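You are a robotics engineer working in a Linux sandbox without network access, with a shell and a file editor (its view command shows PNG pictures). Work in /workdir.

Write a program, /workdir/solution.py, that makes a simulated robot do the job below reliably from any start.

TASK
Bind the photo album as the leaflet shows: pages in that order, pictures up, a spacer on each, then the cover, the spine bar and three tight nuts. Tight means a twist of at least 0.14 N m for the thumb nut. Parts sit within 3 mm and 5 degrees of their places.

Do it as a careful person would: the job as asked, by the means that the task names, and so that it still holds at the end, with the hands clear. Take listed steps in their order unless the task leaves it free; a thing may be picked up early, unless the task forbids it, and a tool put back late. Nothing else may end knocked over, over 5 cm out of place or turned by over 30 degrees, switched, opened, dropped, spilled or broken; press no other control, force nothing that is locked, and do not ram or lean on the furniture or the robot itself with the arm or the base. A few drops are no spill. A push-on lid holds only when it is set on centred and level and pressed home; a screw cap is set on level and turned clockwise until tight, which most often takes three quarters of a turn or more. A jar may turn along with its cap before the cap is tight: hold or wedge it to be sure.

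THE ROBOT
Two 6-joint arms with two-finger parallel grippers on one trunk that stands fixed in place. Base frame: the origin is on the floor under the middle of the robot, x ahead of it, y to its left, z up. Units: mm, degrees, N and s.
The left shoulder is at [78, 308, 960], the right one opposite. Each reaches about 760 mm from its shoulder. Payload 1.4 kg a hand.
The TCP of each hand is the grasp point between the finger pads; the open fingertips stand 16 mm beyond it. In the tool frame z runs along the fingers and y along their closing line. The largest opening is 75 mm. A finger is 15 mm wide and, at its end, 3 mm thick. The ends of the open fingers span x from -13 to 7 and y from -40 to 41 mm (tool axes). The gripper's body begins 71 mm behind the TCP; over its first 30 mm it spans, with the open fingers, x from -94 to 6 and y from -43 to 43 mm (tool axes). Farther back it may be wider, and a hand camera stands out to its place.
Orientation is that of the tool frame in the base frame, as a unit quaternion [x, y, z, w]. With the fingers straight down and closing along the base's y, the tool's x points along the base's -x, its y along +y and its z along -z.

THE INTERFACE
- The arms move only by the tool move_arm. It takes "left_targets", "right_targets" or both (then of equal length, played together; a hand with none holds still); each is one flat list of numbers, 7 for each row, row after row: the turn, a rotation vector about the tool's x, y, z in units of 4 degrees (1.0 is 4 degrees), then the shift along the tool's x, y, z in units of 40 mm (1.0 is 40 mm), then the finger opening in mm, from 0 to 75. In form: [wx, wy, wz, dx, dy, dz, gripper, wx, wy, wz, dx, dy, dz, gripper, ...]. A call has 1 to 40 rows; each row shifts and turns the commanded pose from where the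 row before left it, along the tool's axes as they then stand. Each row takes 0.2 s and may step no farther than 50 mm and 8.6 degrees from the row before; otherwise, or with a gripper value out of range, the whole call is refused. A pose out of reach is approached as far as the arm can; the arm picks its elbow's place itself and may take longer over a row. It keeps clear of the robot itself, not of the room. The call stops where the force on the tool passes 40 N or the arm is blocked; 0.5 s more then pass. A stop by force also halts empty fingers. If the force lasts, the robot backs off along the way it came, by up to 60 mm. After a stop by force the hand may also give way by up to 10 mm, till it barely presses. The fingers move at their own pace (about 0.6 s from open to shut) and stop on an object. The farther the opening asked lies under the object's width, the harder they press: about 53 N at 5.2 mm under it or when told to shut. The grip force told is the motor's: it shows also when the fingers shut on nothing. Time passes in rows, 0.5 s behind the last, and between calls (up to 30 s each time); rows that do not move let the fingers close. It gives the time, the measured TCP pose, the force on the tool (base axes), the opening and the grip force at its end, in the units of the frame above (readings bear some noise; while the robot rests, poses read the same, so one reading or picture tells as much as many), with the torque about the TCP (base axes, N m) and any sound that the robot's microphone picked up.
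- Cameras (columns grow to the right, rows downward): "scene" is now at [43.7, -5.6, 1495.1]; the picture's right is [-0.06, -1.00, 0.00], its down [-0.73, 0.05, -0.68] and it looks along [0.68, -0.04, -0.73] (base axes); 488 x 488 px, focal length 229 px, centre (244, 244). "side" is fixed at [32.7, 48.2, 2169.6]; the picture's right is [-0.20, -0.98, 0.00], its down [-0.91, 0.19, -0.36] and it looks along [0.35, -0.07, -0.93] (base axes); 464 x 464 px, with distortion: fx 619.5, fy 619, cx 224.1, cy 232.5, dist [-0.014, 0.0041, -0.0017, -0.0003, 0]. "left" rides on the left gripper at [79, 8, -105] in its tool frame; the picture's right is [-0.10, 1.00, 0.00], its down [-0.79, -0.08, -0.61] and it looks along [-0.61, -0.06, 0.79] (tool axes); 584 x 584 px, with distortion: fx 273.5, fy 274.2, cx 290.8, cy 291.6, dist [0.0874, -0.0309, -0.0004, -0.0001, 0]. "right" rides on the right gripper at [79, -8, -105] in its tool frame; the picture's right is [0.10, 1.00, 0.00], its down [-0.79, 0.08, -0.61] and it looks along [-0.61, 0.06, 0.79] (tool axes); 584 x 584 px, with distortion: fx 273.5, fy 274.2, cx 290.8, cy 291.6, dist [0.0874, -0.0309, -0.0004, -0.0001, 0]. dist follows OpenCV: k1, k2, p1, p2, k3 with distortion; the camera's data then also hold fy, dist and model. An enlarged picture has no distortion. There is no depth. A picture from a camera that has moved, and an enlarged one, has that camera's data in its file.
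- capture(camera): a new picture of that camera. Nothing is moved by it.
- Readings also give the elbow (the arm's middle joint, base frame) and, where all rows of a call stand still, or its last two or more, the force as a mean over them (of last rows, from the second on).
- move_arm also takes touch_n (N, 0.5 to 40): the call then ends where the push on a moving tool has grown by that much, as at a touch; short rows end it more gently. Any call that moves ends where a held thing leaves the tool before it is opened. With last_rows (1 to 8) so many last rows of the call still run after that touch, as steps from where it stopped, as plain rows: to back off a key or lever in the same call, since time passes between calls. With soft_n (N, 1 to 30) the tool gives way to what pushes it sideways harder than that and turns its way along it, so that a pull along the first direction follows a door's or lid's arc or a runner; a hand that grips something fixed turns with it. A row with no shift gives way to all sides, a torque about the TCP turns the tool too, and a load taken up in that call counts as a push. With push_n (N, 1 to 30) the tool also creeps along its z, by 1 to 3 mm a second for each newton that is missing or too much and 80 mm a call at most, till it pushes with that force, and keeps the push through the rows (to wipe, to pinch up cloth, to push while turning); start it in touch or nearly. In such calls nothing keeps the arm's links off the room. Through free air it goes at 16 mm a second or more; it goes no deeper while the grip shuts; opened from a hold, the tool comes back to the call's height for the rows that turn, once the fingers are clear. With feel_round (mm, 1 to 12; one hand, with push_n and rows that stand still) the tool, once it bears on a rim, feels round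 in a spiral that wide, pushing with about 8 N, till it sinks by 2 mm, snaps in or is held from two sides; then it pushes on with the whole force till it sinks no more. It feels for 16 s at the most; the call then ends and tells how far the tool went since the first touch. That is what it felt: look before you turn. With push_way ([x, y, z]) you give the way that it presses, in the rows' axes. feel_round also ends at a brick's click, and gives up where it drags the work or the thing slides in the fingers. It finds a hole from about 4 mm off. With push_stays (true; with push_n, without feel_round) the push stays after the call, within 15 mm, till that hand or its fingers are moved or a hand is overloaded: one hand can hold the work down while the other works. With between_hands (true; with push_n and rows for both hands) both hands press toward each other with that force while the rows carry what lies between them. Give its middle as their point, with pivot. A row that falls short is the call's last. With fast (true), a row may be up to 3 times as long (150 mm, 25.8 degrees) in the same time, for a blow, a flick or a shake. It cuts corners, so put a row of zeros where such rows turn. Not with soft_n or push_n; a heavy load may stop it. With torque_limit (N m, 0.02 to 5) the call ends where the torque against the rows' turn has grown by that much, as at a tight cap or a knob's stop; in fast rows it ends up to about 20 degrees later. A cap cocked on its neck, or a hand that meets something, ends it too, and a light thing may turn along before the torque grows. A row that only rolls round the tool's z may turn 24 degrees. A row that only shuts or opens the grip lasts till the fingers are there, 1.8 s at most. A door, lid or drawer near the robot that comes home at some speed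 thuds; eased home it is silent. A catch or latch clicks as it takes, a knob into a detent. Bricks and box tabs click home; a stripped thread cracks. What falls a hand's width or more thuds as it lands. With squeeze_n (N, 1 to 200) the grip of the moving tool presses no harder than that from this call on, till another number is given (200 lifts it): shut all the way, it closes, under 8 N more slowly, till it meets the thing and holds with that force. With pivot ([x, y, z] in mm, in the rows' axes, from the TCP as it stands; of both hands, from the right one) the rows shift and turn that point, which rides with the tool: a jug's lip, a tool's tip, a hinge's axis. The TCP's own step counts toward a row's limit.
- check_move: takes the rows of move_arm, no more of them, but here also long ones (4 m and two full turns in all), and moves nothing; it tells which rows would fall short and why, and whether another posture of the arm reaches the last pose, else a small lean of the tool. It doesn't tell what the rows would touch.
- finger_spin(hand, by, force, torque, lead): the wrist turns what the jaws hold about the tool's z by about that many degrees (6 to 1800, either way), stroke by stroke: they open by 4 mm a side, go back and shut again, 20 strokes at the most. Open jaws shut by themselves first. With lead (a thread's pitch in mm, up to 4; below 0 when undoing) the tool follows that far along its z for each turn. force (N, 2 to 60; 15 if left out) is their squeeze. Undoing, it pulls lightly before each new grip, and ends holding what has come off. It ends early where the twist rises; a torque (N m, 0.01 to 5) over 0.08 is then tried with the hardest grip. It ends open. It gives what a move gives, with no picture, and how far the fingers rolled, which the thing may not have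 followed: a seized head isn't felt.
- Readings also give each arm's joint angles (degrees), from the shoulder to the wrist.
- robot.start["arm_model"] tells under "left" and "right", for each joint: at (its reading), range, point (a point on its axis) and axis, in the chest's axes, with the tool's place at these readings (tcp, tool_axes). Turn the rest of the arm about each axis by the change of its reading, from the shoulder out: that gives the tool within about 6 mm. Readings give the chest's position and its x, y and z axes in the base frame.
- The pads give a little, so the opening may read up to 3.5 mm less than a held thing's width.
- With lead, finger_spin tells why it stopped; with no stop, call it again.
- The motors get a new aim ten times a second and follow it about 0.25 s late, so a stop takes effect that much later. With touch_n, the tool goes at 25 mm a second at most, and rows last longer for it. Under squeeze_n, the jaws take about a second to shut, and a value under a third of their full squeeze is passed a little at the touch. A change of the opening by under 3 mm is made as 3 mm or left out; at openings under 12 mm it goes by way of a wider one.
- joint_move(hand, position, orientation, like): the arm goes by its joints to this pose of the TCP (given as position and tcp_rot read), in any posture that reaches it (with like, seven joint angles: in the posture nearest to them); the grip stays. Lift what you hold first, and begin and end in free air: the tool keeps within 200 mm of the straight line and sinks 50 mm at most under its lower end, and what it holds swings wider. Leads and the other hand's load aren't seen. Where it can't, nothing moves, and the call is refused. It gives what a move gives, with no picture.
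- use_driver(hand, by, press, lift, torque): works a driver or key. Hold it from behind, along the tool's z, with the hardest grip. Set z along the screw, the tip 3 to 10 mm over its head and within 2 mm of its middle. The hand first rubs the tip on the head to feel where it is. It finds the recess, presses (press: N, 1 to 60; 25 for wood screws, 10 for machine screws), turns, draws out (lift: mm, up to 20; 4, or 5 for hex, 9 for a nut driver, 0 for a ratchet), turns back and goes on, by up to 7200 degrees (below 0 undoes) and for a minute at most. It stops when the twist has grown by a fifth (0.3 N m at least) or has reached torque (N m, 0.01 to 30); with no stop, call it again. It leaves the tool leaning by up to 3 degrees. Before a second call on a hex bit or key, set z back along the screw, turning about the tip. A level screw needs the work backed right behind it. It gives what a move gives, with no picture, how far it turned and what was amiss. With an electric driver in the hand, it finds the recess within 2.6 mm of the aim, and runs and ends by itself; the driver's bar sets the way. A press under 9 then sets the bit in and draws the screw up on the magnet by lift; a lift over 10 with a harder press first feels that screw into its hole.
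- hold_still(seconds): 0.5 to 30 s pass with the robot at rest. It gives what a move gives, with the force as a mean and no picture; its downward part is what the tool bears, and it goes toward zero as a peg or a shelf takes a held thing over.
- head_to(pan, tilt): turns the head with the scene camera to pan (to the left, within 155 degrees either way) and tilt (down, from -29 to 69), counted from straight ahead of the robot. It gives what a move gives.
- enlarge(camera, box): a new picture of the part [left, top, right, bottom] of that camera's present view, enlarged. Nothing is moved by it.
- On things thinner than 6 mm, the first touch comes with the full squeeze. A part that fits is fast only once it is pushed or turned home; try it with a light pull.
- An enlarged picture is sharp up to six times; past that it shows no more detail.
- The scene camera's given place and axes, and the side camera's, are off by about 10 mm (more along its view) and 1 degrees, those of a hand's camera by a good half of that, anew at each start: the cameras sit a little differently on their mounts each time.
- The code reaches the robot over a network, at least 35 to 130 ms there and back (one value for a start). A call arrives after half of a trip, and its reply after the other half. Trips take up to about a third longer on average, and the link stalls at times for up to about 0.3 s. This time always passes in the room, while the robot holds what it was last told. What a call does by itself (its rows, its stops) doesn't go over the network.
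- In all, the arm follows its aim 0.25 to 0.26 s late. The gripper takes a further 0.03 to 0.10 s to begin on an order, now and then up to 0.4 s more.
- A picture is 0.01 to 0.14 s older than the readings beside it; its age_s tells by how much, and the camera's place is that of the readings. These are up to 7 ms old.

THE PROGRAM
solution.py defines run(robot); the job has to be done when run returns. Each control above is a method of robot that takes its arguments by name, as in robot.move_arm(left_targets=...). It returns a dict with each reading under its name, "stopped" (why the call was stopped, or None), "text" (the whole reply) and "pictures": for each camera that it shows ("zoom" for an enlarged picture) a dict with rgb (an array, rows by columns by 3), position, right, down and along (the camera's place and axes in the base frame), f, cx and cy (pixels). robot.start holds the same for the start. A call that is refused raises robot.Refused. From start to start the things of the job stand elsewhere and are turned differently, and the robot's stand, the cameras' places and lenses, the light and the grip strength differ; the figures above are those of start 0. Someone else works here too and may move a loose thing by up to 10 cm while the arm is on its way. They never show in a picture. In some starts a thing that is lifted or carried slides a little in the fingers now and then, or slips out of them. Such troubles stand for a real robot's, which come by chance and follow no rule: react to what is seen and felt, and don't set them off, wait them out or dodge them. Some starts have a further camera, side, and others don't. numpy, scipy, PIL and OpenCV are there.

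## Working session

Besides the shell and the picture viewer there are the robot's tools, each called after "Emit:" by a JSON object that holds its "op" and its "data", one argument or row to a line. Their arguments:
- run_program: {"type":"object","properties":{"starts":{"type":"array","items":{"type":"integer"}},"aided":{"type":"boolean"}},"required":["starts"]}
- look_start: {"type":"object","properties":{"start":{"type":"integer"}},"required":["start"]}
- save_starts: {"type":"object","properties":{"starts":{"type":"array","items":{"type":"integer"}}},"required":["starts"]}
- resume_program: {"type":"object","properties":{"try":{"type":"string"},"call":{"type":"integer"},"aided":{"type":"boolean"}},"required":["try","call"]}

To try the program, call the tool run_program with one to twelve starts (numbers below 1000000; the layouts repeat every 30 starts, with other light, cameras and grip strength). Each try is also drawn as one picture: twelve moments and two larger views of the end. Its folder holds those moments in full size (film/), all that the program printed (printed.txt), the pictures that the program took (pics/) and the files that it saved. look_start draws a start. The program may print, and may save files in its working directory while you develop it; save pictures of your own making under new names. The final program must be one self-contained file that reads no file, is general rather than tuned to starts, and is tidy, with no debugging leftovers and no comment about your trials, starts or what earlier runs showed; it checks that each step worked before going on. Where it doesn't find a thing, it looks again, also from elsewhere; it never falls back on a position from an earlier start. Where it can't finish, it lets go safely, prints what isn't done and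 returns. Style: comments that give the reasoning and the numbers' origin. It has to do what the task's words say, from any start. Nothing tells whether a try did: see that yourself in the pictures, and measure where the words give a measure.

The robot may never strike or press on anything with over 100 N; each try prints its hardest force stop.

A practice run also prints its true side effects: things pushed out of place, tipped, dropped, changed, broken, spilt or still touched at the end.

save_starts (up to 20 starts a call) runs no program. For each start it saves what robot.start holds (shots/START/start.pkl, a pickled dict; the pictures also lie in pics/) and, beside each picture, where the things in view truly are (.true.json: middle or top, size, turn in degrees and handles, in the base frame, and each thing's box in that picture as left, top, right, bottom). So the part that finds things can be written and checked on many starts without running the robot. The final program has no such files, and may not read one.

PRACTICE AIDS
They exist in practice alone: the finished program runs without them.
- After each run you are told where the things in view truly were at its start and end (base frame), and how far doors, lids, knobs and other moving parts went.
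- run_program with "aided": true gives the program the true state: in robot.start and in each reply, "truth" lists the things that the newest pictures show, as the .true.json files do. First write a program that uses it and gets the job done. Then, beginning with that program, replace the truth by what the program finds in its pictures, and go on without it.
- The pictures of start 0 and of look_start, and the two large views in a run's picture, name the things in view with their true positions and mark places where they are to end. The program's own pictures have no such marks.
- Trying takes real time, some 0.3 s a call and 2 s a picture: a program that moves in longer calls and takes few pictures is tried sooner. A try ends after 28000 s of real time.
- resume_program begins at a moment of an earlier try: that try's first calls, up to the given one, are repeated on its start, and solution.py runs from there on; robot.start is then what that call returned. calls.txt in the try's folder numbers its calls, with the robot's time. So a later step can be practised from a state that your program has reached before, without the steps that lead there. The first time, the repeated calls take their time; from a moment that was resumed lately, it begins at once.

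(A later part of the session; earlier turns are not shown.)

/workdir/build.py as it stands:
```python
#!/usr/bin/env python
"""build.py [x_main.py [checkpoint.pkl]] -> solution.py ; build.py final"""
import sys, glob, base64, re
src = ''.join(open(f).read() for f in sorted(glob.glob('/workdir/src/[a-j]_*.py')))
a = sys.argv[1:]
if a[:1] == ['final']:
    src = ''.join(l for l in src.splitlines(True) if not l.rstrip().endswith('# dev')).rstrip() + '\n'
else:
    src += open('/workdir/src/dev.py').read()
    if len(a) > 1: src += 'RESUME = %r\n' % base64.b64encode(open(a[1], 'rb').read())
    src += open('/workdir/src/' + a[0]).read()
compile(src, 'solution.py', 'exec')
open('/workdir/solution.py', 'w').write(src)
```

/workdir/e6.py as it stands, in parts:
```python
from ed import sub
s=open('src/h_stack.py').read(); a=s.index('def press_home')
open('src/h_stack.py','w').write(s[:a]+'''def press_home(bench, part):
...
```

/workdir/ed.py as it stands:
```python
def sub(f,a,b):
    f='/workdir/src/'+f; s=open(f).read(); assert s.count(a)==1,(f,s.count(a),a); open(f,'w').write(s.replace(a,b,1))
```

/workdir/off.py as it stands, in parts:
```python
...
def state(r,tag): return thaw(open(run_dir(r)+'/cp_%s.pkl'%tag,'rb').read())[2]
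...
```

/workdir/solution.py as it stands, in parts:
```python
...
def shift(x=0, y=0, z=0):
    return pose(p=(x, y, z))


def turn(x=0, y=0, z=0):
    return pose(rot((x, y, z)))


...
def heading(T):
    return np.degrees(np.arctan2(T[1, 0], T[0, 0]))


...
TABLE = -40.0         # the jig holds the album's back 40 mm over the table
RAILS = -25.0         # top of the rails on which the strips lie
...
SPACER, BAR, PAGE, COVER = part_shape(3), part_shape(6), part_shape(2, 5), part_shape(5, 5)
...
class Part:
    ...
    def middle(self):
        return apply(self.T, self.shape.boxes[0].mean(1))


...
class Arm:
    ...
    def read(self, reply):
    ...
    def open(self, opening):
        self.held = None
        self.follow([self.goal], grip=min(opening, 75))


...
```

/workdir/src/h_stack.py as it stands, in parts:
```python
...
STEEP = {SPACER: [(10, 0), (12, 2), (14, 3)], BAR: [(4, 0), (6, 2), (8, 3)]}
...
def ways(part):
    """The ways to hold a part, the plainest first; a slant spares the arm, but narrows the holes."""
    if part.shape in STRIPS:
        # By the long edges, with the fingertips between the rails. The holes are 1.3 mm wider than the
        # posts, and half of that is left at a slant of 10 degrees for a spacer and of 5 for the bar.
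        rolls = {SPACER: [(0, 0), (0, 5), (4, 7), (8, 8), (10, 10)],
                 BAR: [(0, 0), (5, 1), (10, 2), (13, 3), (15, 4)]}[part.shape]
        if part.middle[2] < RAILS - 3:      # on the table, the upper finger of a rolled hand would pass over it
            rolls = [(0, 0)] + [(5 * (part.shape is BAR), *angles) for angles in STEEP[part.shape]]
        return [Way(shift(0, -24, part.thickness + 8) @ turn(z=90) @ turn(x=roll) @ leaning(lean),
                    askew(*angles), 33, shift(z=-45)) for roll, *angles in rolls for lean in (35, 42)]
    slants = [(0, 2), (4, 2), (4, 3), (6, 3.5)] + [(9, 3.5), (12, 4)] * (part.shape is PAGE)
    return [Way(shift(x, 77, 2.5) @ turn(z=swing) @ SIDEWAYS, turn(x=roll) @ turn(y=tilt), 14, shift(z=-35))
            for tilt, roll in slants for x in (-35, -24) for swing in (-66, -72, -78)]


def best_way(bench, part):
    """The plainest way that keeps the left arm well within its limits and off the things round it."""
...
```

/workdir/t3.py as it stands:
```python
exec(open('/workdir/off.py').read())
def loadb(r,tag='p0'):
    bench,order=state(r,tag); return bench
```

```bash
cd /workdir; ./lg 052_start50 | sed -n '/=== PART 1/,$p' | grep -vE '^ *[~^]*$|locate spine bar \[0\.[0-4]?[0-9]?\]|ASTRAY|^    [a-z_]|persist|in stack' | cut -c1-190 | head -70; ./lg 052_start56 | grep -E "^way|STEEP|seen|high|locate spine bar \[0.[78]" | cut -c1-190
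```

```text
=== PART 1 spine bar clock 146.3 call 116
way spine bar [  0. -24.  14.] [-14.32 -41.76   5.5 ] [ 0. -4. -0.] 5.9
  locate spacer [0.76] [-0.45  0.14 -0.04  0.05  1.06 -1.39] [0.13 0.09 0.07 0.24 0.15 0.22] #75
at grasp [ 0.09 -0.04  0.13 -0.11 -0.07 -0.25] [-3.7 -1.6  4.5]
shut 22.4 13.8 [-0.12  0.01 -0.04 -0.37 -0.8  -1.14] [-0.5 -0.9  1. ]
lifted 22.4 [ 0.   0.2 -3.7]
TROUBLE Traceback (most recent call last):
  File "solution.py", line 2146, in thread
<run_path>.Trouble: test
 #77
ANCHOR left [-0.04 -1.02  0.12 -1.72  0.17 -0.13]
  then [ 0.18  0.3   0.05 -0.62  0.07 -0.1 ]
TROUBLE Traceback (most recent call last):
  File "solution.py", line 2146, in thread
<run_path>.Trouble: test
 #78
ANCHOR left [-0.11  0.14 -1.21  1.8  -2.29  0.61]
  then [ 0.02 -0.02  0.86 -0.33 -0.07 -0.1 ]
  locate spine bar [0.74] [-0.59  3.26  0.43  1.62 -2.37 -1.68] [1.64 1.62 0.78 1.12 0.36 2.35] #79
  locate spine bar [0.75] [-3.73  2.66  2.55  1.87 -0.97 -1.99] [1.27 1.7  0.63 1.4  0.53 2.96] #80
  locate spine bar [0.74] [ 2.38  2.15 -1.66  2.36 -2.46 -3.24] [1.86 1.7  0.91 0.94 0.39 1.97] #81
way spine bar [  0. -24.  14.] [ -4.77 -41.97   1.83] [-3.   -8.    0.21] 1.9
  FARTHER 0.4796706572178558 0.8107966654460861
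  locate spine bar [0.81] [-3.58  0.55 -0.36 -0.14 -5.85 -3.64] [0.19 1.34 0.07 0.08 0.4  0.31] #89
at grasp [-0.34 -0.2   0.02  1.19 -1.56  2.57] [-2.   2.2  4.9]
shut 21.8 12.1 [-0.33  0.48 -0.42 -1.58 -1.26  1.65] [-4.   2.7  6. ]
lifted 21.7 [-0.4  0.4 -3.4]
  fix left 0.53 [ 0.21 -0.29 -0.05  0.62 -1.48 -0.8 ] [0.16 0.14 0.12 0.16 0.28 0.53] #90
  locate spine bar [0.79] [-0.36 -1.11  0.23 -0.58 -0.94 -1.46] [0.12 0.99 0.11 0.24 0.57 0.16] #91
high holes [-3.14  3.02 65.62 -2.38  2.97 67.36 -1.61  2.92 69.11] F [ 2.6 -2.1 -1.6] q [ 25.  75.  18.  58.  56. -59.] open 21.7
TROUBLE Traceback (most recent call last):
  File "solution.py", line 2147, in thread
  File "solution.py", line 1490, in thread
  File "solution.py", line 784, in line
<run_path>.Trouble: the left arm cannot reach far enough
 #93
TROUBLE Traceback (most recent call last):
  File "solution.py", line 2147, in thread
  File "solution.py", line 1482, in thread
  File "solution.py", line 1012, in travel
<run_path>.Trouble: the left arm cannot reach far enough
 #94
ANCHOR left [ 0.02 -0.63  1.21 -0.72 -0.03  0.02]
  then [ 0.16  0.29 -0.87  1.08  0.13 -0.03]
  locate spine bar [0.77] [ 1.68  2.39 -0.15  2.5  -1.38 -3.3 ] [0.95 1.85 0.44 1.31 0.77 3.03] #95
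  locate spine bar [0.74] [-4.25  2.54  0.51  2.   -1.08 -2.14] [0.93 1.83 0.45 1.3  0.72 2.99] #96
  locate spine bar [0.72] [ 4.36  2.77 -2.29  2.35  0.36 -2.85] [1.37 1.85 0.58 1.19 0.7  2.75] #97
way spine bar [  0. -24.  14.] [ -4.77 -41.97   1.83] [-3.   -8.    0.21] 2.0
  locate spine bar [0.61] [-1.02  0.11 -0.73 -0.09 -2.87 -3.73] [0.25 0.51 0.09 0.58 0.3  0.37] #110
  locate spine bar [0.79] [-1.01  0.   -0.03 -0.02 -0.5   0.76] [0.15 0.38 0.07 0.07 0.34 0.26] #111
at grasp [-0.46 -0.02 -0.2   0.34 -1.21  2.92] [-2.7  3.2  3.2]
shut 21.8 13.8 [-0.26 -0.08 -0.27  0.42 -0.75  2.26] [-2.   3.7  3.3]
lifted 21.7 [-0.3  0.1 -3.6]
  fix left 0.51 [ 0.18 -0.09  0.04 -2.03  0.49 -0.04] [0.15 0.12 0.08 0.18 0.53 0.4 ] #112
  FARTHER 0.3935291159859479 0.7660102744331087
  locate spine bar [0.77] [ 4.93 -3.34  1.58  0.87 -2.21 -0.67] [0.14 1.   0.15 0.29 0.76 0.19] #113
  locate spine bar [0.62] [ 0.08  0.02 -0.08  0.08  2.7   1.04] [0.17 0.2  0.16 0.19 0.3  0.28] #114
high holes [-3.99  8.27 81.56 -1.83  8.3  78.63  0.34  8.34 75.7 ] F [ 3.8 -1.9 -0.1] q [ 24.  69.  27.  53.  56. -60.] open 21.7
TROUBLE Traceback (most recent call last):
  File "solution.py", line 2147, in thread
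  File "solution.py", line 1490, in thread
  File "solution.py", line 784, in line
<run_path>.Trouble: the left arm cannot reach far enough
 #115
ANCHOR left [ 0.79 -0.26 -0.53  0.44  0.7   1.  ]
  then [-0.23 -0.11  0.25 -0.02 -0.2  -0.21]
DONE call 207 real 347
way spacer [  0. -24.  11.] [ -9.55 -41.89   3.67] [  0. -10.  -0.] 7.3
way spacer [  0. -24.  11.] [  0. -42.   0.] [ -2.99 -14.     0.37] 5.3
high holes [ 2.42 -1.21 77.03  2.25 -1.16 80.83  2.08 -1.11 84.64] F [-6.   1.6 -0.4] q [ 25.  62.  42.  40.  54. -62.] open 21.1
seen holes [ 0.71  0.89 38.67  1.    0.9  42.03  1.3   0.92 45.39] F [1.1 0.3 0.1] q [ 25.  63.  50.  32.  55. -61.] open 21.1
way spine bar [  0. -24.  14.] [-14.32 -41.76   5.5 ] [ 0. -4. -0.] 7.0
  locate spine bar [0.76] [ 0.04 -0.06  0.1   0.25  0.07 -0.2 ] [0.38 0.15 0.07 0.34 0.07 0.26] #70
  locate spine bar [0.75] [ 1.82  2.81 -0.32  2.38 -0.31 -3.25] [1.01 1.69 0.48 1.34 0.72 3.  ] #73
  locate spine bar [0.74] [-3.89  3.25  0.5   1.71  0.04 -1.73] [0.97 1.65 0.48 1.33 0.67 2.97] #74
  locate spine bar [0.73] [ 5.2   2.31 -2.21  3.08 -1.75 -4.84] [1.24 1.69 0.55 1.15 0.54 2.57] #75
way spine bar [  0. -24.  14.] [ -4.77 -41.97   1.83] [-3.   -8.    0.21] 3.9
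  locate spine bar [0.78] [-1.93  0.12 -0.73  3.78 -3.08 -4.75] [0.17 0.51 0.07 0.57 0.25 0.36] #85
  locate spine bar [0.81] [-0.19  0.01 -0.01 -0.01 -0.28 -0.22] [0.15 0.39 0.06 0.07 0.44 0.31] #86
  locate spine bar [0.74] [ 3.52 -1.65  1.08  1.83 -1.53 -0.83] [0.14 1.07 0.13 0.29 0.61 0.22] #88
high holes [-4.29  4.46 70.72 -2.63  4.45 68.53 -0.97  4.44 66.34] F [-5.4  2.1 -2.4] q [ 25.  65.  38.  46.  55. -62.] open 21.8
  locate spine bar [0.73] [ 0.09 -0.09 -0.01 -0.09  0.24 -1.08] [0.13 0.38 0.12 0.13 0.5  0.16] #91
  locate spine bar [0.74] [ 2.66 -3.59  0.54 -1.01 -0.68  0.13] [0.14 1.01 0.12 0.26 0.66 0.17] #94
seen holes [-0.48  1.16 40.61  0.04  1.09 40.71  0.55  1.01 40.81] F [ 0.3 -0.5 -1. ] q [ 24.  65.  47.  34.  49. -62.] open 21.8
  locate spine bar [0.76] [-0.47  1.11  0.03  0.04 -0.15  0.2 ] [0.5  1.05 0.38 0.39 0.21 0.5 ] #96
```

```bash
cd /workdir; python - <<'E'
from ed import sub
sub('h_stack.py','''        if part.middle[2] < RAILS - 3:      # on the table, the upper finger of a rolled hand would pass over it
            rolls = [(0, 0)] + [(5 * (part.shape is BAR), *angles) for angles in STEEP[part.shape]]
''','''        if part.middle[2] < RAILS - 3:
            # On the table the upper fingertip of a rolled hand rises by 0.4 mm a degree, and would pass over a spacer.
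            rolls = [(0, 0)] + [(roll * (part.shape is BAR), *angles) for roll, angles in zip((5, 5, 8), STEEP[part.shape])]
''')
E
python - <<'E'
exec(open('/workdir/t3.py').read())
bench,order=state('045_start206','p11')
for part in (order[11],order[13]):
    best_way(bench,part)
    for a in (-180,0,-100):
        part.T=shift(-240,-150,TABLE)@turn(z=a); best_way(bench,part); print('  heading',a,'->',round(heading(part.T)))
E
python build.py final; python chk.py; rm -rf src_bak_053; cp -r src src_bak_053; cp solution.py solution_053.py; awk 'length>130' solution.py | head; wc -l solution.py
```

```text
way spacer [  0. -24.  11.] [ -7.64 -41.93   2.93] [ 0. -8. -0.] 5.2
way spacer [  0. -24.  11.] [  0. -42.   0.] [ -1.99 -12.     0.21] 1.3
  heading -180 -> -180
way spacer [  0. -24.  11.] [  0. -42.   0.] [ -1.99 -12.     0.21] 1.3
  heading 0 -> 180
way spacer [  0. -24.  11.] [  0. -42.   0.] [ -1.99 -12.     0.21] 1.3
  heading -100 -> -100
way spine bar [  0. -24.  14.] [-14.32 -41.76   5.5 ] [ 0. -4. -0.] 7.1
way spine bar [  0. -24.  14.] [ -7.64 -41.93   2.93] [-3.   -8.    0.21] 1.8
  heading -180 -> -180
way spine bar [  0. -24.  14.] [ -7.64 -41.93   2.93] [-3.   -8.    0.21] 1.8
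  heading 0 -> 180
way spine bar [  0. -24.  14.] [ -7.64 -41.93   2.93] [-3.   -8.    0.21] 1.8
  heading -100 -> -100
unused ['run']
unused methods []
longest [(124, 1926), (124, 1704), (124, 1329), (124, 1304), (124, 990)]
2007 solution.py
```

Emit:
{"op": "run_program", "data": {
  "starts": [255,256,257,258,259,260,261,262,263,264,265,266]
}}

```text
start 255: the program ran to its end; ended at 1893 s after 1195 calls; force stops 0; side effects: none; picture: runs/053_start255/film.png
truly, at the start (base frame, mm): purple album page middle [470.0, -295.0, 824.0], turned 90.0 degrees; spacer strip middle [480.0, 123.0, 756.0], turned -90.0 degrees; blue album page middle [470.0, -397.0, 824.0], turned 90.0 degrees; spacer strip middle [480.0, 167.0, 756.0], turned -90.0 degrees; green album page middle [470.0, -227.0, 824.0], turned 90.0 degrees; spacer strip middle [480.0, 211.0, 756.0], turned -90.0 degrees; yellow album page middle [470.0, -363.0, 824.0], turned 90.0 degrees; spacer strip middle [480.0, 255.0, 756.0], turned -90.0 degrees; orange album page middle [470.0, -431.0, 824.0], turned 90.0 degrees; spacer strip middle [480.0, 299.0, 756.0], turned -90.0 degrees; red album page middle [470.0, -261.0, 824.0], turned 90.0 degrees; spacer strip middle [480.0, 343.0, 756.0], turned -90.0 degrees; album front cover middle [470.0, -330.0, 818.0], turned 90.0 degrees; spine bar middle [480.0, 387.0, 758.0], turned -90.0 degrees; thumb nut middle [348.0, 300.0, 747.0], turned 97.0 degrees; thumb nut middle [583.0, -1.0, 747.0], turned 143.0 degrees
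truly, at the end (base frame, mm): purple album page middle [478.0, -39.0, 782.0], turned 180.0 degrees; spacer strip middle [543.0, -40.0, 783.0], turned 180.0 degrees; blue album page middle [478.0, -39.0, 787.0], turned 180.0 degrees; spacer strip middle [543.0, -40.0, 788.0], turned 180.0 degrees; green album page middle [478.0, -40.0, 792.0], turned 180.0 degrees; spacer strip middle [543.0, -40.0, 792.0], turned 180.0 degrees; yellow album page middle [478.0, -39.0, 798.0], turned 180.0 degrees; spacer strip middle [544.0, -40.0, 797.0], turned -180.0 degrees; orange album page middle [478.0, -39.0, 803.0], turned 180.0 degrees; spacer strip middle [544.0, -40.0, 802.0], turned 180.0 degrees; red album page middle [478.0, -39.0, 809.0], turned 180.0 degrees; spacer strip middle [544.0, -40.0, 807.0], turned 180.0 degrees; album front cover middle [485.0, -39.0, 814.0], turned 180.0 degrees; spine bar middle [545.0, -39.0, 816.0], turned 180.0 degrees; thumb nut middle [544.0, -40.0, 826.0], turned -144.0 degrees; thumb nut middle [544.0, -98.0, 827.0], turned 16.0 degrees
Trying again: the right arm cannot reach far enough.
The album is bound.

start 256: the program ran to its end; ended at 1774 s after 1133 calls; force stops 0; side effects: none; picture: runs/053_start256/film.png
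truly, at the start (base frame, mm): purple album page middle [470.0, -145.0, 824.0], turned 90.0 degrees; spacer strip middle [480.0, 273.0, 756.0], turned -90.0 degrees; blue album page middle [470.0, -247.0, 824.0], turned 90.0 degrees; spacer strip middle [480.0, 317.0, 756.0], turned -90.0 degrees; green album page middle [470.0, -77.0, 824.0], turned 90.0 degrees; spacer strip middle [480.0, 361.0, 756.0], turned -90.0 degrees; yellow album page middle [470.0, -213.0, 824.0], turned 90.0 degrees; spacer strip middle [480.0, 405.0, 756.0], turned -90.0 degrees; orange album page middle [470.0, -281.0, 824.0], turned 90.0 degrees; spacer strip middle [480.0, 449.0, 756.0], turned -90.0 degrees; red album page middle [470.0, -111.0, 824.0], turned 90.0 degrees; spacer strip middle [480.0, 493.0, 756.0], turned -90.0 degrees; album front cover middle [470.0, -180.0, 818.0], turned 90.0 degrees; spine bar middle [480.0, 537.0, 758.0], turned -90.0 degrees; thumb nut middle [416.0, 113.0, 747.0], turned -120.0 degrees; thumb nut middle [325.0, 4.0, 747.0], turned 61.0 degrees
truly, at the end (base frame, mm): purple album page middle [478.0, 111.0, 782.0], turned 180.0 degrees; spacer strip middle [544.0, 110.0, 783.0], turned -180.0 degrees; blue album page middle [478.0, 110.0, 787.0], turned 180.0 degrees; spacer strip middle [543.0, 109.0, 788.0], turned 180.0 degrees; green album page middle [478.0, 110.0, 792.0], turned 180.0 degrees; spacer strip middle [543.0, 109.0, 792.0], turned 180.0 degrees; yellow album page middle [478.0, 110.0, 797.0], turned 180.0 degrees; spacer strip middle [543.0, 109.0, 797.0], turned 180.0 degrees; orange album page middle [478.0, 111.0, 803.0], turned 180.0 degrees; spacer strip middle [544.0, 110.0, 802.0], turned 180.0 degrees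; red album page middle [478.0, 111.0, 809.0], turned 180.0 degrees; spacer strip middle [544.0, 110.0, 807.0], turned -180.0 degrees; album front cover middle [485.0, 111.0, 814.0], turned -180.0 degrees; spine bar middle [545.0, 111.0, 816.0], turned 180.0 degrees; thumb nut middle [544.0, 110.0, 826.0], turned 143.0 degrees; thumb nut middle [544.0, 52.0, 827.0], turned 98.0 degrees
Trying again: a nut is not where it should be.
The album is bound.

start 257: the program ran to its end; ended at 1918 s after 1244 calls; force stops 0; side effects: none; picture: runs/053_start257/film.png
truly, at the start (base frame, mm): purple album page middle [520.0, -245.0, 824.0], turned 90.0 degrees; spacer strip middle [530.0, 173.0, 756.0], turned -90.0 degrees; blue album page middle [520.0, -347.0, 824.0], turned 90.0 degrees; spacer strip middle [530.0, 217.0, 756.0], turned -90.0 degrees; green album page middle [520.0, -177.0, 824.0], turned 90.0 degrees; spacer strip middle [530.0, 261.0, 756.0], turned -90.0 degrees; yellow album page middle [520.0, -313.0, 824.0], turned 90.0 degrees; spacer strip middle [530.0, 305.0, 756.0], turned -90.0 degrees; orange album page middle [520.0, -381.0, 824.0], turned 90.0 degrees; spacer strip middle [530.0, 349.0, 756.0], turned -90.0 degrees; red album page middle [520.0, -211.0, 824.0], turned 90.0 degrees; spacer strip middle [530.0, 393.0, 756.0], turned -90.0 degrees; album front cover middle [520.0, -280.0, 818.0], turned 90.0 degrees; spine bar middle [530.0, 437.0, 758.0], turned -90.0 degrees; thumb nut middle [356.0, 139.0, 747.0], turned -63.0 degrees; thumb nut middle [401.0, 293.0, 747.0], turned 179.0 degrees
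truly, at the end (base frame, mm): purple album page middle [528.0, 11.0, 782.0], turned 180.0 degrees; spacer strip middle [594.0, 9.0, 783.0], turned 180.0 degrees; blue album page middle [528.0, 11.0, 787.0], turned 180.0 degrees; spacer strip middle [594.0, 10.0, 787.0], turned 180.0 degrees; green album page middle [528.0, 11.0, 792.0], turned 180.0 degrees; spacer strip middle [594.0, 10.0, 792.0], turned 180.0 degrees; yellow album page middle [528.0, 11.0, 797.0], turned 180.0 degrees; spacer strip middle [594.0, 10.0, 797.0], turned 180.0 degrees; orange album page middle [528.0, 11.0, 803.0], turned 180.0 degrees; spacer strip middle [594.0, 10.0, 802.0], turned 180.0 degrees; red album page middle [529.0, 10.0, 808.0], turned -180.0 degrees; spacer strip middle [595.0, 10.0, 807.0], turned 179.0 degrees; album front cover middle [536.0, 10.0, 814.0], turned -180.0 degrees; spine bar middle [595.0, 11.0, 816.0], turned 180.0 degrees; thumb nut middle [595.0, -48.0, 827.0], turned -89.0 degrees; thumb nut middle [595.0, 68.0, 826.0], turned 75.0 degrees
The album is bound.

start 258: the program ran to its end; ended at 1758 s after 1156 calls; force stops 0; side effects: none; picture: runs/053_start258/film.png
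truly, at the start (base frame, mm): purple album page middle [470.0, -195.0, 824.0], turned 90.0 degrees; spacer strip middle [480.0, 223.0, 756.0], turned -90.0 degrees; blue album page middle [470.0, -297.0, 824.0], turned 90.0 degrees; spacer strip middle [480.0, 267.0, 756.0], turned -90.0 degrees; green album page middle [470.0, -127.0, 824.0], turned 90.0 degrees; spacer strip middle [480.0, 311.0, 756.0], turned -90.0 degrees; yellow album page middle [470.0, -263.0, 824.0], turned 90.0 degrees; spacer strip middle [480.0, 355.0, 756.0], turned -90.0 degrees; orange album page middle [470.0, -331.0, 824.0], turned 90.0 degrees; spacer strip middle [480.0, 399.0, 756.0], turned -90.0 degrees; red album page middle [470.0, -161.0, 824.0], turned 90.0 degrees; spacer strip middle [480.0, 443.0, 756.0], turned -90.0 degrees; album front cover middle [470.0, -230.0, 818.0], turned 90.0 degrees; spine bar middle [480.0, 487.0, 758.0], turned -90.0 degrees; thumb nut middle [367.0, 68.0, 747.0], turned 51.0 degrees; thumb nut middle [271.0, 128.0, 747.0], turned 78.0 degrees
truly, at the end (base frame, mm): purple album page middle [478.0, 61.0, 782.0], turned 180.0 degrees; spacer strip middle [543.0, 59.0, 783.0], turned 180.0 degrees; blue album page middle [478.0, 61.0, 787.0], turned 180.0 degrees; spacer strip middle [543.0, 59.0, 788.0], turned 180.0 degrees; green album page middle [478.0, 61.0, 792.0], turned 180.0 degrees; spacer strip middle [543.0, 60.0, 792.0], turned 180.0 degrees; yellow album page middle [478.0, 61.0, 798.0], turned 180.0 degrees; spacer strip middle [543.0, 60.0, 797.0], turned 180.0 degrees; orange album page middle [478.0, 61.0, 803.0], turned 180.0 degrees; spacer strip middle [543.0, 60.0, 802.0], turned 180.0 degrees; red album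 page middle [478.0, 61.0, 809.0], turned 180.0 degrees; spacer strip middle [544.0, 60.0, 807.0], turned 179.0 degrees; album front cover middle [485.0, 61.0, 814.0], turned 179.0 degrees; spine bar middle [545.0, 60.0, 816.0], turned 180.0 degrees; thumb nut middle [544.0, 2.0, 827.0], turned 73.0 degrees; thumb nut middle [544.0, 118.0, 826.0], turned 61.0 degrees
The album is bound.

start 259: the program ran to its end; ended at 1733 s after 1136 calls; force stops 0; side effects: none; picture: runs/053_start259/film.png
truly, at the start (base frame, mm): purple album page middle [470.0, -145.0, 824.0], turned 90.0 degrees; spacer strip middle [480.0, 273.0, 756.0], turned -90.0 degrees; blue album page middle [470.0, -247.0, 824.0], turned 90.0 degrees; spacer strip middle [480.0, 317.0, 756.0], turned -90.0 degrees; green album page middle [470.0, -77.0, 824.0], turned 90.0 degrees; spacer strip middle [480.0, 361.0, 756.0], turned -90.0 degrees; yellow album page middle [470.0, -213.0, 824.0], turned 90.0 degrees; spacer strip middle [480.0, 405.0, 756.0], turned -90.0 degrees; orange album page middle [470.0, -281.0, 824.0], turned 90.0 degrees; spacer strip middle [480.0, 449.0, 756.0], turned -90.0 degrees; red album page middle [470.0, -111.0, 824.0], turned 90.0 degrees; spacer strip middle [480.0, 493.0, 756.0], turned -90.0 degrees; album front cover middle [470.0, -180.0, 818.0], turned 90.0 degrees; spine bar middle [480.0, 537.0, 758.0], turned -90.0 degrees; thumb nut middle [386.0, 179.0, 747.0], turned -74.0 degrees; thumb nut middle [316.0, 38.0, 747.0], turned 62.0 degrees
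truly, at the end (base frame, mm): purple album page middle [478.0, 111.0, 782.0], turned 180.0 degrees; spacer strip middle [544.0, 110.0, 783.0], turned 180.0 degrees; blue album page middle [478.0, 111.0, 787.0], turned 180.0 degrees; spacer strip middle [544.0, 111.0, 788.0], turned 180.0 degrees; green album page middle [478.0, 111.0, 792.0], turned 180.0 degrees; spacer strip middle [544.0, 110.0, 792.0], turned 180.0 degrees; yellow album page middle [478.0, 111.0, 797.0], turned 180.0 degrees; spacer strip middle [544.0, 109.0, 797.0], turned 180.0 degrees; orange album page middle [478.0, 111.0, 803.0], turned 180.0 degrees; spacer strip middle [544.0, 110.0, 802.0], turned 180.0 degrees; red album page middle [478.0, 111.0, 809.0], turned 180.0 degrees; spacer strip middle [544.0, 110.0, 807.0], turned 180.0 degrees; album front cover middle [486.0, 110.0, 814.0], turned -180.0 degrees; spine bar middle [545.0, 111.0, 816.0], turned 180.0 degrees; thumb nut middle [544.0, 52.0, 827.0], turned -96.0 degrees; thumb nut middle [544.0, 168.0, 826.0], turned 42.0 degrees
The album is bound.

start 260: the program ran to its end; ended at 1929 s after 1296 calls; force stops 0; side effects: none; picture: runs/053_start260/film.png
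truly, at the start (base frame, mm): purple album page middle [520.0, -295.0, 824.0], turned 90.0 degrees; spacer strip middle [530.0, 123.0, 756.0], turned -90.0 degrees; blue album page middle [520.0, -397.0, 824.0], turned 90.0 degrees; spacer strip middle [530.0, 167.0, 756.0], turned -90.0 degrees; green album page middle [520.0, -227.0, 824.0], turned 90.0 degrees; spacer strip middle [530.0, 211.0, 756.0], turned -90.0 degrees; yellow album page middle [520.0, -363.0, 824.0], turned 90.0 degrees; spacer strip middle [530.0, 255.0, 756.0], turned -90.0 degrees; orange album page middle [520.0, -431.0, 824.0], turned 90.0 degrees; spacer strip middle [530.0, 299.0, 756.0], turned -90.0 degrees; red album page middle [520.0, -261.0, 824.0], turned 90.0 degrees; spacer strip middle [530.0, 343.0, 756.0], turned -90.0 degrees; album front cover middle [520.0, -330.0, 818.0], turned 90.0 degrees; spine bar middle [530.0, 387.0, 758.0], turned -90.0 degrees; thumb nut middle [391.0, 143.0, 747.0], turned -119.0 degrees; thumb nut middle [347.0, -42.0, 747.0], turned -90.0 degrees
truly, at the end (base frame, mm): purple album page middle [528.0, -40.0, 782.0], turned -180.0 degrees; spacer strip middle [593.0, -41.0, 783.0], turned -180.0 degrees; blue album page middle [528.0, -40.0, 787.0], turned 180.0 degrees; spacer strip middle [593.0, -41.0, 787.0], turned 180.0 degrees; green album page middle [528.0, -40.0, 791.0], turned 180.0 degrees; spacer strip middle [593.0, -41.0, 792.0], turned -180.0 degrees; yellow album page middle [528.0, -40.0, 797.0], turned -180.0 degrees; spacer strip middle [594.0, -41.0, 797.0], turned 180.0 degrees; orange album page middle [529.0, -40.0, 803.0], turned 180.0 degrees; spacer strip middle [594.0, -40.0, 802.0], turned 180.0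 degrees; red album page middle [529.0, -40.0, 808.0], turned 180.0 degrees; spacer strip middle [594.0, -40.0, 807.0], turned 179.0 degrees; album front cover middle [536.0, -39.0, 813.0], turned 179.0 degrees; spine bar middle [595.0, -40.0, 816.0], turned -180.0 degrees; thumb nut middle [594.0, -98.0, 827.0], turned -157.0 degrees; thumb nut middle [594.0, 18.0, 826.0], turned 155.0 degrees
Trying again: the right hand has missed the nut.
The album is bound.

start 261: the program ran to its end; ended at 1985 s after 1215 calls; force stops 0; side effects: none; picture: runs/053_start261/film.png
truly, at the start (base frame, mm): purple album page middle [470.0, -195.0, 824.0], turned 90.0 degrees; spacer strip middle [480.0, 223.0, 756.0], turned -90.0 degrees; blue album page middle [470.0, -297.0, 824.0], turned 90.0 degrees; spacer strip middle [480.0, 267.0, 756.0], turned -90.0 degrees; green album page middle [470.0, -127.0, 824.0], turned 90.0 degrees; spacer strip middle [480.0, 311.0, 756.0], turned -90.0 degrees; yellow album page middle [470.0, -263.0, 824.0], turned 90.0 degrees; spacer strip middle [480.0, 355.0, 756.0], turned -90.0 degrees; orange album page middle [470.0, -331.0, 824.0], turned 90.0 degrees; spacer strip middle [480.0, 399.0, 756.0], turned -90.0 degrees; red album page middle [470.0, -161.0, 824.0], turned 90.0 degrees; spacer strip middle [480.0, 443.0, 756.0], turned -90.0 degrees; album front cover middle [470.0, -230.0, 818.0], turned 90.0 degrees; spine bar middle [480.0, 487.0, 758.0], turned -90.0 degrees; thumb nut middle [304.0, 436.0, 747.0], turned -60.0 degrees; thumb nut middle [401.0, 63.0, 747.0], turned 123.0 degrees
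truly, at the end (base frame, mm): purple album page middle [478.0, 61.0, 782.0], turned -180.0 degrees; spacer strip middle [543.0, 61.0, 783.0], turned -180.0 degrees; blue album page middle [478.0, 61.0, 787.0], turned -180.0 degrees; spacer strip middle [543.0, 60.0, 788.0], turned -180.0 degrees; green album page middle [478.0, 61.0, 792.0], turned -180.0 degrees; spacer strip middle [543.0, 61.0, 792.0], turned -180.0 degrees; yellow album page middle [478.0, 61.0, 798.0], turned -180.0 degrees; spacer strip middle [543.0, 60.0, 797.0], turned -180.0 degrees; orange album page middle [478.0, 61.0, 803.0], turned -180.0 degrees; spacer strip middle [544.0, 60.0, 802.0], turned -180.0 degrees; red album page middle [478.0, 61.0, 809.0], turned -180.0 degrees; spacer strip middle [544.0, 61.0, 807.0], turned 179.0 degrees; album front cover middle [485.0, 61.0, 814.0], turned 180.0 degrees; spine bar middle [545.0, 61.0, 816.0], turned -180.0 degrees; thumb nut middle [544.0, 61.0, 826.0], turned 31.0 degrees; thumb nut middle [544.0, 3.0, 827.0], turned 100.0 degrees
The album is bound.

start 262: the program ran to its end; ended at 1917 s after 1278 calls; force stops 0; side effects: none; picture: runs/053_start262/film.png
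truly, at the start (base frame, mm): purple album page middle [520.0, -295.0, 824.0], turned 90.0 degrees; spacer strip middle [530.0, 123.0, 756.0], turned -90.0 degrees; blue album page middle [520.0, -397.0, 824.0], turned 90.0 degrees; spacer strip middle [530.0, 167.0, 756.0], turned -90.0 degrees; green album page middle [520.0, -227.0, 824.0], turned 90.0 degrees; spacer strip middle [530.0, 211.0, 756.0], turned -90.0 degrees; yellow album page middle [520.0, -363.0, 824.0], turned 90.0 degrees; spacer strip middle [530.0, 255.0, 756.0], turned -90.0 degrees; orange album page middle [520.0, -431.0, 824.0], turned 90.0 degrees; spacer strip middle [530.0, 299.0, 756.0], turned -90.0 degrees; red album page middle [520.0, -261.0, 824.0], turned 90.0 degrees; spacer strip middle [530.0, 343.0, 756.0], turned -90.0 degrees; album front cover middle [520.0, -330.0, 818.0], turned 90.0 degrees; spine bar middle [530.0, 387.0, 758.0], turned -90.0 degrees; thumb nut middle [328.0, 233.0, 747.0], turned -136.0 degrees; thumb nut middle [471.0, -89.0, 747.0], turned 175.0 degrees
truly, at the end (base frame, mm): purple album page middle [528.0, -39.0, 782.0], turned 180.0 degrees; spacer strip middle [594.0, -40.0, 783.0], turned 180.0 degrees; blue album page middle [528.0, -40.0, 787.0], turned 180.0 degrees; spacer strip middle [594.0, -40.0, 788.0], turned 180.0 degrees; green album page middle [528.0, -40.0, 792.0], turned 180.0 degrees; spacer strip middle [594.0, -40.0, 792.0], turned 180.0 degrees; yellow album page middle [528.0, -40.0, 798.0], turned 180.0 degrees; spacer strip middle [594.0, -40.0, 797.0], turned 180.0 degrees; orange album page middle [528.0, -39.0, 803.0], turned 180.0 degrees; spacer strip middle [594.0, -40.0, 802.0], turned 180.0 degrees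; red album page middle [529.0, -39.0, 809.0], turned 180.0 degrees; spacer strip middle [595.0, -40.0, 806.0], turned 180.0 degrees; album front cover middle [536.0, -39.0, 814.0], turned 179.0 degrees; spine bar middle [595.0, -39.0, 816.0], turned 180.0 degrees; thumb nut middle [595.0, -98.0, 827.0], turned -167.0 degrees; thumb nut middle [595.0, -40.0, 826.0], turned 4.0 degrees
The album is bound.

start 263: the program ran to its end; ended at 1813 s after 1126 calls; force stops 0; side effects: none; picture: runs/053_start263/film.png
truly, at the start (base frame, mm): purple album page middle [420.0, -195.0, 824.0], turned 90.0 degrees; spacer strip middle [430.0, 223.0, 756.0], turned -90.0 degrees; blue album page middle [420.0, -297.0, 824.0], turned 90.0 degrees; spacer strip middle [430.0, 267.0, 756.0], turned -90.0 degrees; green album page middle [420.0, -127.0, 824.0], turned 90.0 degrees; spacer strip middle [430.0, 311.0, 756.0], turned -90.0 degrees; yellow album page middle [420.0, -263.0, 824.0], turned 90.0 degrees; spacer strip middle [430.0, 355.0, 756.0], turned -90.0 degrees; orange album page middle [420.0, -331.0, 824.0], turned 90.0 degrees; spacer strip middle [430.0, 399.0, 756.0], turned -90.0 degrees; red album page middle [420.0, -161.0, 824.0], turned 90.0 degrees; spacer strip middle [430.0, 443.0, 756.0], turned -90.0 degrees; album front cover middle [420.0, -230.0, 818.0], turned 90.0 degrees; spine bar middle [430.0, 487.0, 758.0], turned -90.0 degrees; thumb nut middle [204.0, 292.0, 747.0], turned 83.0 degrees; thumb nut middle [266.0, 46.0, 747.0], turned -132.0 degrees
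truly, at the end (base frame, mm): purple album page middle [428.0, 61.0, 782.0], turned 180.0 degrees; spacer strip middle [494.0, 59.0, 783.0], turned 180.0 degrees; blue album page middle [428.0, 60.0, 787.0], turned 180.0 degrees; spacer strip middle [494.0, 60.0, 788.0], turned 180.0 degrees; green album page middle [428.0, 61.0, 792.0], turned 180.0 degrees; spacer strip middle [494.0, 60.0, 792.0], turned 180.0 degrees; yellow album page middle [428.0, 61.0, 797.0], turned 180.0 degrees; spacer strip middle [494.0, 60.0, 797.0], turned 180.0 degrees; orange album page middle [428.0, 61.0, 803.0], turned 180.0 degrees; spacer strip middle [494.0, 59.0, 802.0], turned 180.0 degrees; red album page middle [428.0, 61.0, 808.0], turned 180.0 degrees; spacer strip middle [494.0, 60.0, 807.0], turned 179.0 degrees; album front cover middle [436.0, 61.0, 814.0], turned 179.0 degrees; spine bar middle [495.0, 60.0, 816.0], turned 180.0 degrees; thumb nut middle [494.0, 60.0, 826.0], turned -76.0 degrees; thumb nut middle [494.0, 2.0, 827.0], turned -73.0 degrees
The album is bound.

start 264: the program ran to its end; ended at 1939 s after 1234 calls; force stops 0; side effects: none; picture: runs/053_start264/film.png
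truly, at the start (base frame, mm): purple album page middle [470.0, -195.0, 824.0], turned 90.0 degrees; spacer strip middle [480.0, 223.0, 756.0], turned -90.0 degrees; blue album page middle [470.0, -297.0, 824.0], turned 90.0 degrees; spacer strip middle [480.0, 267.0, 756.0], turned -90.0 degrees; green album page middle [470.0, -127.0, 824.0], turned 90.0 degrees; spacer strip middle [480.0, 311.0, 756.0], turned -90.0 degrees; yellow album page middle [470.0, -263.0, 824.0], turned 90.0 degrees; spacer strip middle [480.0, 355.0, 756.0], turned -90.0 degrees; orange album page middle [470.0, -331.0, 824.0], turned 90.0 degrees; spacer strip middle [480.0, 399.0, 756.0], turned -90.0 degrees; red album page middle [470.0, -161.0, 824.0], turned 90.0 degrees; spacer strip middle [480.0, 443.0, 756.0], turned -90.0 degrees; album front cover middle [470.0, -230.0, 818.0], turned 90.0 degrees; spine bar middle [480.0, 487.0, 758.0], turned -90.0 degrees; thumb nut middle [260.0, 287.0, 747.0], turned -24.0 degrees; thumb nut middle [420.0, 115.0, 747.0], turned -40.0 degrees
truly, at the end (base frame, mm): purple album page middle [478.0, 60.0, 782.0], turned 180.0 degrees; spacer strip middle [544.0, 59.0, 783.0], turned 180.0 degrees; blue album page middle [478.0, 60.0, 787.0], turned 180.0 degrees; spacer strip middle [544.0, 59.0, 788.0], turned -180.0 degrees; green album page middle [478.0, 60.0, 792.0], turned 180.0 degrees; spacer strip middle [544.0, 60.0, 792.0], turned 180.0 degrees; yellow album page middle [478.0, 60.0, 798.0], turned 180.0 degrees; spacer strip middle [544.0, 59.0, 797.0], turned 180.0 degrees; orange album page middle [478.0, 60.0, 803.0], turned 180.0 degrees; spacer strip middle [544.0, 60.0, 802.0], turned 180.0 degrees; red album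 page middle [479.0, 60.0, 809.0], turned 180.0 degrees; spacer strip middle [544.0, 60.0, 807.0], turned 180.0 degrees; album front cover middle [486.0, 60.0, 814.0], turned 180.0 degrees; spine bar middle [545.0, 60.0, 816.0], turned 180.0 degrees; thumb nut middle [544.0, 2.0, 827.0], turned -64.0 degrees; thumb nut middle [544.0, 60.0, 826.0], turned -128.0 degrees
The album is bound.

start 265: the program ran to its end; ended at 1833 s after 1147 calls; force stops 0; side effects: none; picture: runs/053_start265/film.png
truly, at the start (base frame, mm): purple album page middle [470.0, -195.0, 824.0], turned 90.0 degrees; spacer strip middle [480.0, 223.0, 756.0], turned -90.0 degrees; blue album page middle [470.0, -297.0, 824.0], turned 90.0 degrees; spacer strip middle [480.0, 267.0, 756.0], turned -90.0 degrees; green album page middle [470.0, -127.0, 824.0], turned 90.0 degrees; spacer strip middle [480.0, 311.0, 756.0], turned -90.0 degrees; yellow album page middle [470.0, -263.0, 824.0], turned 90.0 degrees; spacer strip middle [480.0, 355.0, 756.0], turned -90.0 degrees; orange album page middle [470.0, -331.0, 824.0], turned 90.0 degrees; spacer strip middle [480.0, 399.0, 756.0], turned -90.0 degrees; red album page middle [470.0, -161.0, 824.0], turned 90.0 degrees; spacer strip middle [480.0, 443.0, 756.0], turned -90.0 degrees; album front cover middle [470.0, -230.0, 818.0], turned 90.0 degrees; spine bar middle [480.0, 487.0, 758.0], turned -90.0 degrees; thumb nut middle [389.0, 30.0, 747.0], turned -104.0 degrees; thumb nut middle [360.0, 136.0, 747.0], turned -142.0 degrees
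truly, at the end (base frame, mm): purple album page middle [478.0, 61.0, 782.0], turned 180.0 degrees; spacer strip middle [544.0, 60.0, 783.0], turned 180.0 degrees; blue album page middle [478.0, 61.0, 787.0], turned 180.0 degrees; spacer strip middle [544.0, 60.0, 788.0], turned 180.0 degrees; green album page middle [478.0, 61.0, 792.0], turned 180.0 degrees; spacer strip middle [543.0, 60.0, 792.0], turned 180.0 degrees; yellow album page middle [478.0, 61.0, 797.0], turned 180.0 degrees; spacer strip middle [544.0, 60.0, 797.0], turned 180.0 degrees; orange album page middle [478.0, 61.0, 803.0], turned 180.0 degrees; spacer strip middle [544.0, 60.0, 802.0], turned 180.0 degrees; red album page middle [479.0, 62.0, 808.0], turned 180.0 degrees; spacer strip middle [544.0, 60.0, 807.0], turned 180.0 degrees; album front cover middle [486.0, 62.0, 813.0], turned 179.0 degrees; spine bar middle [545.0, 61.0, 816.0], turned 180.0 degrees; thumb nut middle [544.0, 3.0, 827.0], turned -85.0 degrees; thumb nut middle [544.0, 119.0, 826.0], turned 157.0 degrees
The album is bound.

start 266: the program ran to its end; ended at 2112 s after 1417 calls; force stops 0; side effects: none; picture: runs/053_start266/film.png
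truly, at the start (base frame, mm): purple album page middle [520.0, -295.0, 824.0], turned 90.0 degrees; spacer strip middle [530.0, 123.0, 756.0], turned -90.0 degrees; blue album page middle [520.0, -397.0, 824.0], turned 90.0 degrees; spacer strip middle [530.0, 167.0, 756.0], turned -90.0 degrees; green album page middle [520.0, -227.0, 824.0], turned 90.0 degrees; spacer strip middle [530.0, 211.0, 756.0], turned -90.0 degrees; yellow album page middle [520.0, -363.0, 824.0], turned 90.0 degrees; spacer strip middle [530.0, 255.0, 756.0], turned -90.0 degrees; orange album page middle [520.0, -431.0, 824.0], turned 90.0 degrees; spacer strip middle [530.0, 299.0, 756.0], turned -90.0 degrees; red album page middle [520.0, -261.0, 824.0], turned 90.0 degrees; spacer strip middle [530.0, 343.0, 756.0], turned -90.0 degrees; album front cover middle [520.0, -330.0, 818.0], turned 90.0 degrees; spine bar middle [530.0, 387.0, 758.0], turned -90.0 degrees; thumb nut middle [443.0, 54.0, 747.0], turned 46.0 degrees; thumb nut middle [404.0, 111.0, 747.0], turned 139.0 degrees
truly, at the end (base frame, mm): purple album page middle [528.0, -40.0, 782.0], turned 180.0 degrees; spacer strip middle [594.0, -41.0, 783.0], turned 180.0 degrees; blue album page middle [528.0, -40.0, 787.0], turned 180.0 degrees; spacer strip middle [594.0, -41.0, 787.0], turned 180.0 degrees; green album page middle [528.0, -41.0, 792.0], turned 180.0 degrees; spacer strip middle [594.0, -41.0, 792.0], turned 180.0 degrees; yellow album page middle [528.0, -40.0, 798.0], turned -180.0 degrees; spacer strip middle [594.0, -41.0, 797.0], turned 179.0 degrees; orange album page middle [529.0, -39.0, 803.0], turned 180.0 degrees; spacer strip middle [594.0, -40.0, 802.0], turned -180.0 degrees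; red album page middle [529.0, -40.0, 809.0], turned -180.0 degrees; spacer strip middle [594.0, -40.0, 806.0], turned -180.0 degrees; album front cover middle [536.0, -40.0, 814.0], turned -180.0 degrees; spine bar middle [595.0, -39.0, 816.0], turned 180.0 degrees; thumb nut middle [595.0, 18.0, 826.0], turned -115.0 degrees; thumb nut middle [595.0, -98.0, 827.0], turned 120.0 degrees
The album is bound.
```

```bash
cd /workdir; cmp solution.py runs/053_start255/solution.py && cmp solution.py solution_053.py && echo same; cat t21.py; grep -nE "open\(['\"]|pickle|log\(|dump\(|truth|# dev|import " solution.py | head -20; for s in $(seq 255 266); do echo $s $(tr '\n' ' ' < runs/053_start$s/printed.txt); done; ls runs/053_start255/film
```

```text
same
exec(open('/workdir/off.py').read())
d='/workdir/runs/046_start212/pics/'
ims=[np.array(Image.open(d+n+'.png').convert('RGB')) for n in ('025_zoom','027_left','029_zoom','042_zoom','044_right','046_zoom','049_right','052_zoom')]
save('m',ims,4,400)
ims=[]
for s in range(213,224):
    f=sorted(glob.glob('/workdir/runs/046_start%d/pics/*_zoom.png'%s),key=lambda f:int(os.path.basename(f).split('_')[0]))
    im=np.array(Image.open(f[-2]).convert('RGB')); cv2.putText(im,str(s),(8,40),0,1.3,(255,255,0),3); ims.append(im)
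save('n',ims,4,400)
7:import contextlib
8:import functools
9:import itertools
10:from typing import NamedTuple
12:import cv2
13:import numpy as np
14:from scipy import ndimage
15:from scipy.optimize import linear_sum_assignment
16:from scipy.spatial.distance import cdist
17:from scipy.spatial.transform import Rotation
106:        self.log = np.log(cv2.GaussianBlur(self.rgb.astype(np.float32), (0, 0), 0.7) + 12)
255 Trying again: the right arm cannot reach far enough. The album is bound.
256 Trying again: a nut is not where it should be. The album is bound.
257 The album is bound.
258 The album is bound.
259 The album is bound.
260 Trying again: the right hand has missed the nut. The album is bound.
261 The album is bound.
262 The album is bound.
263 The album is bound.
264 The album is bound.
265 The album is bound.
266 The album is bound.
00_0s.png
01_45s.png
02_110s.png
03_182s.png
04_284s.png
05_440s.png
06_675s.png
07_886s.png
08_1099s.png
09_1293s.png
10_1591s.png
11_1893s.png
```

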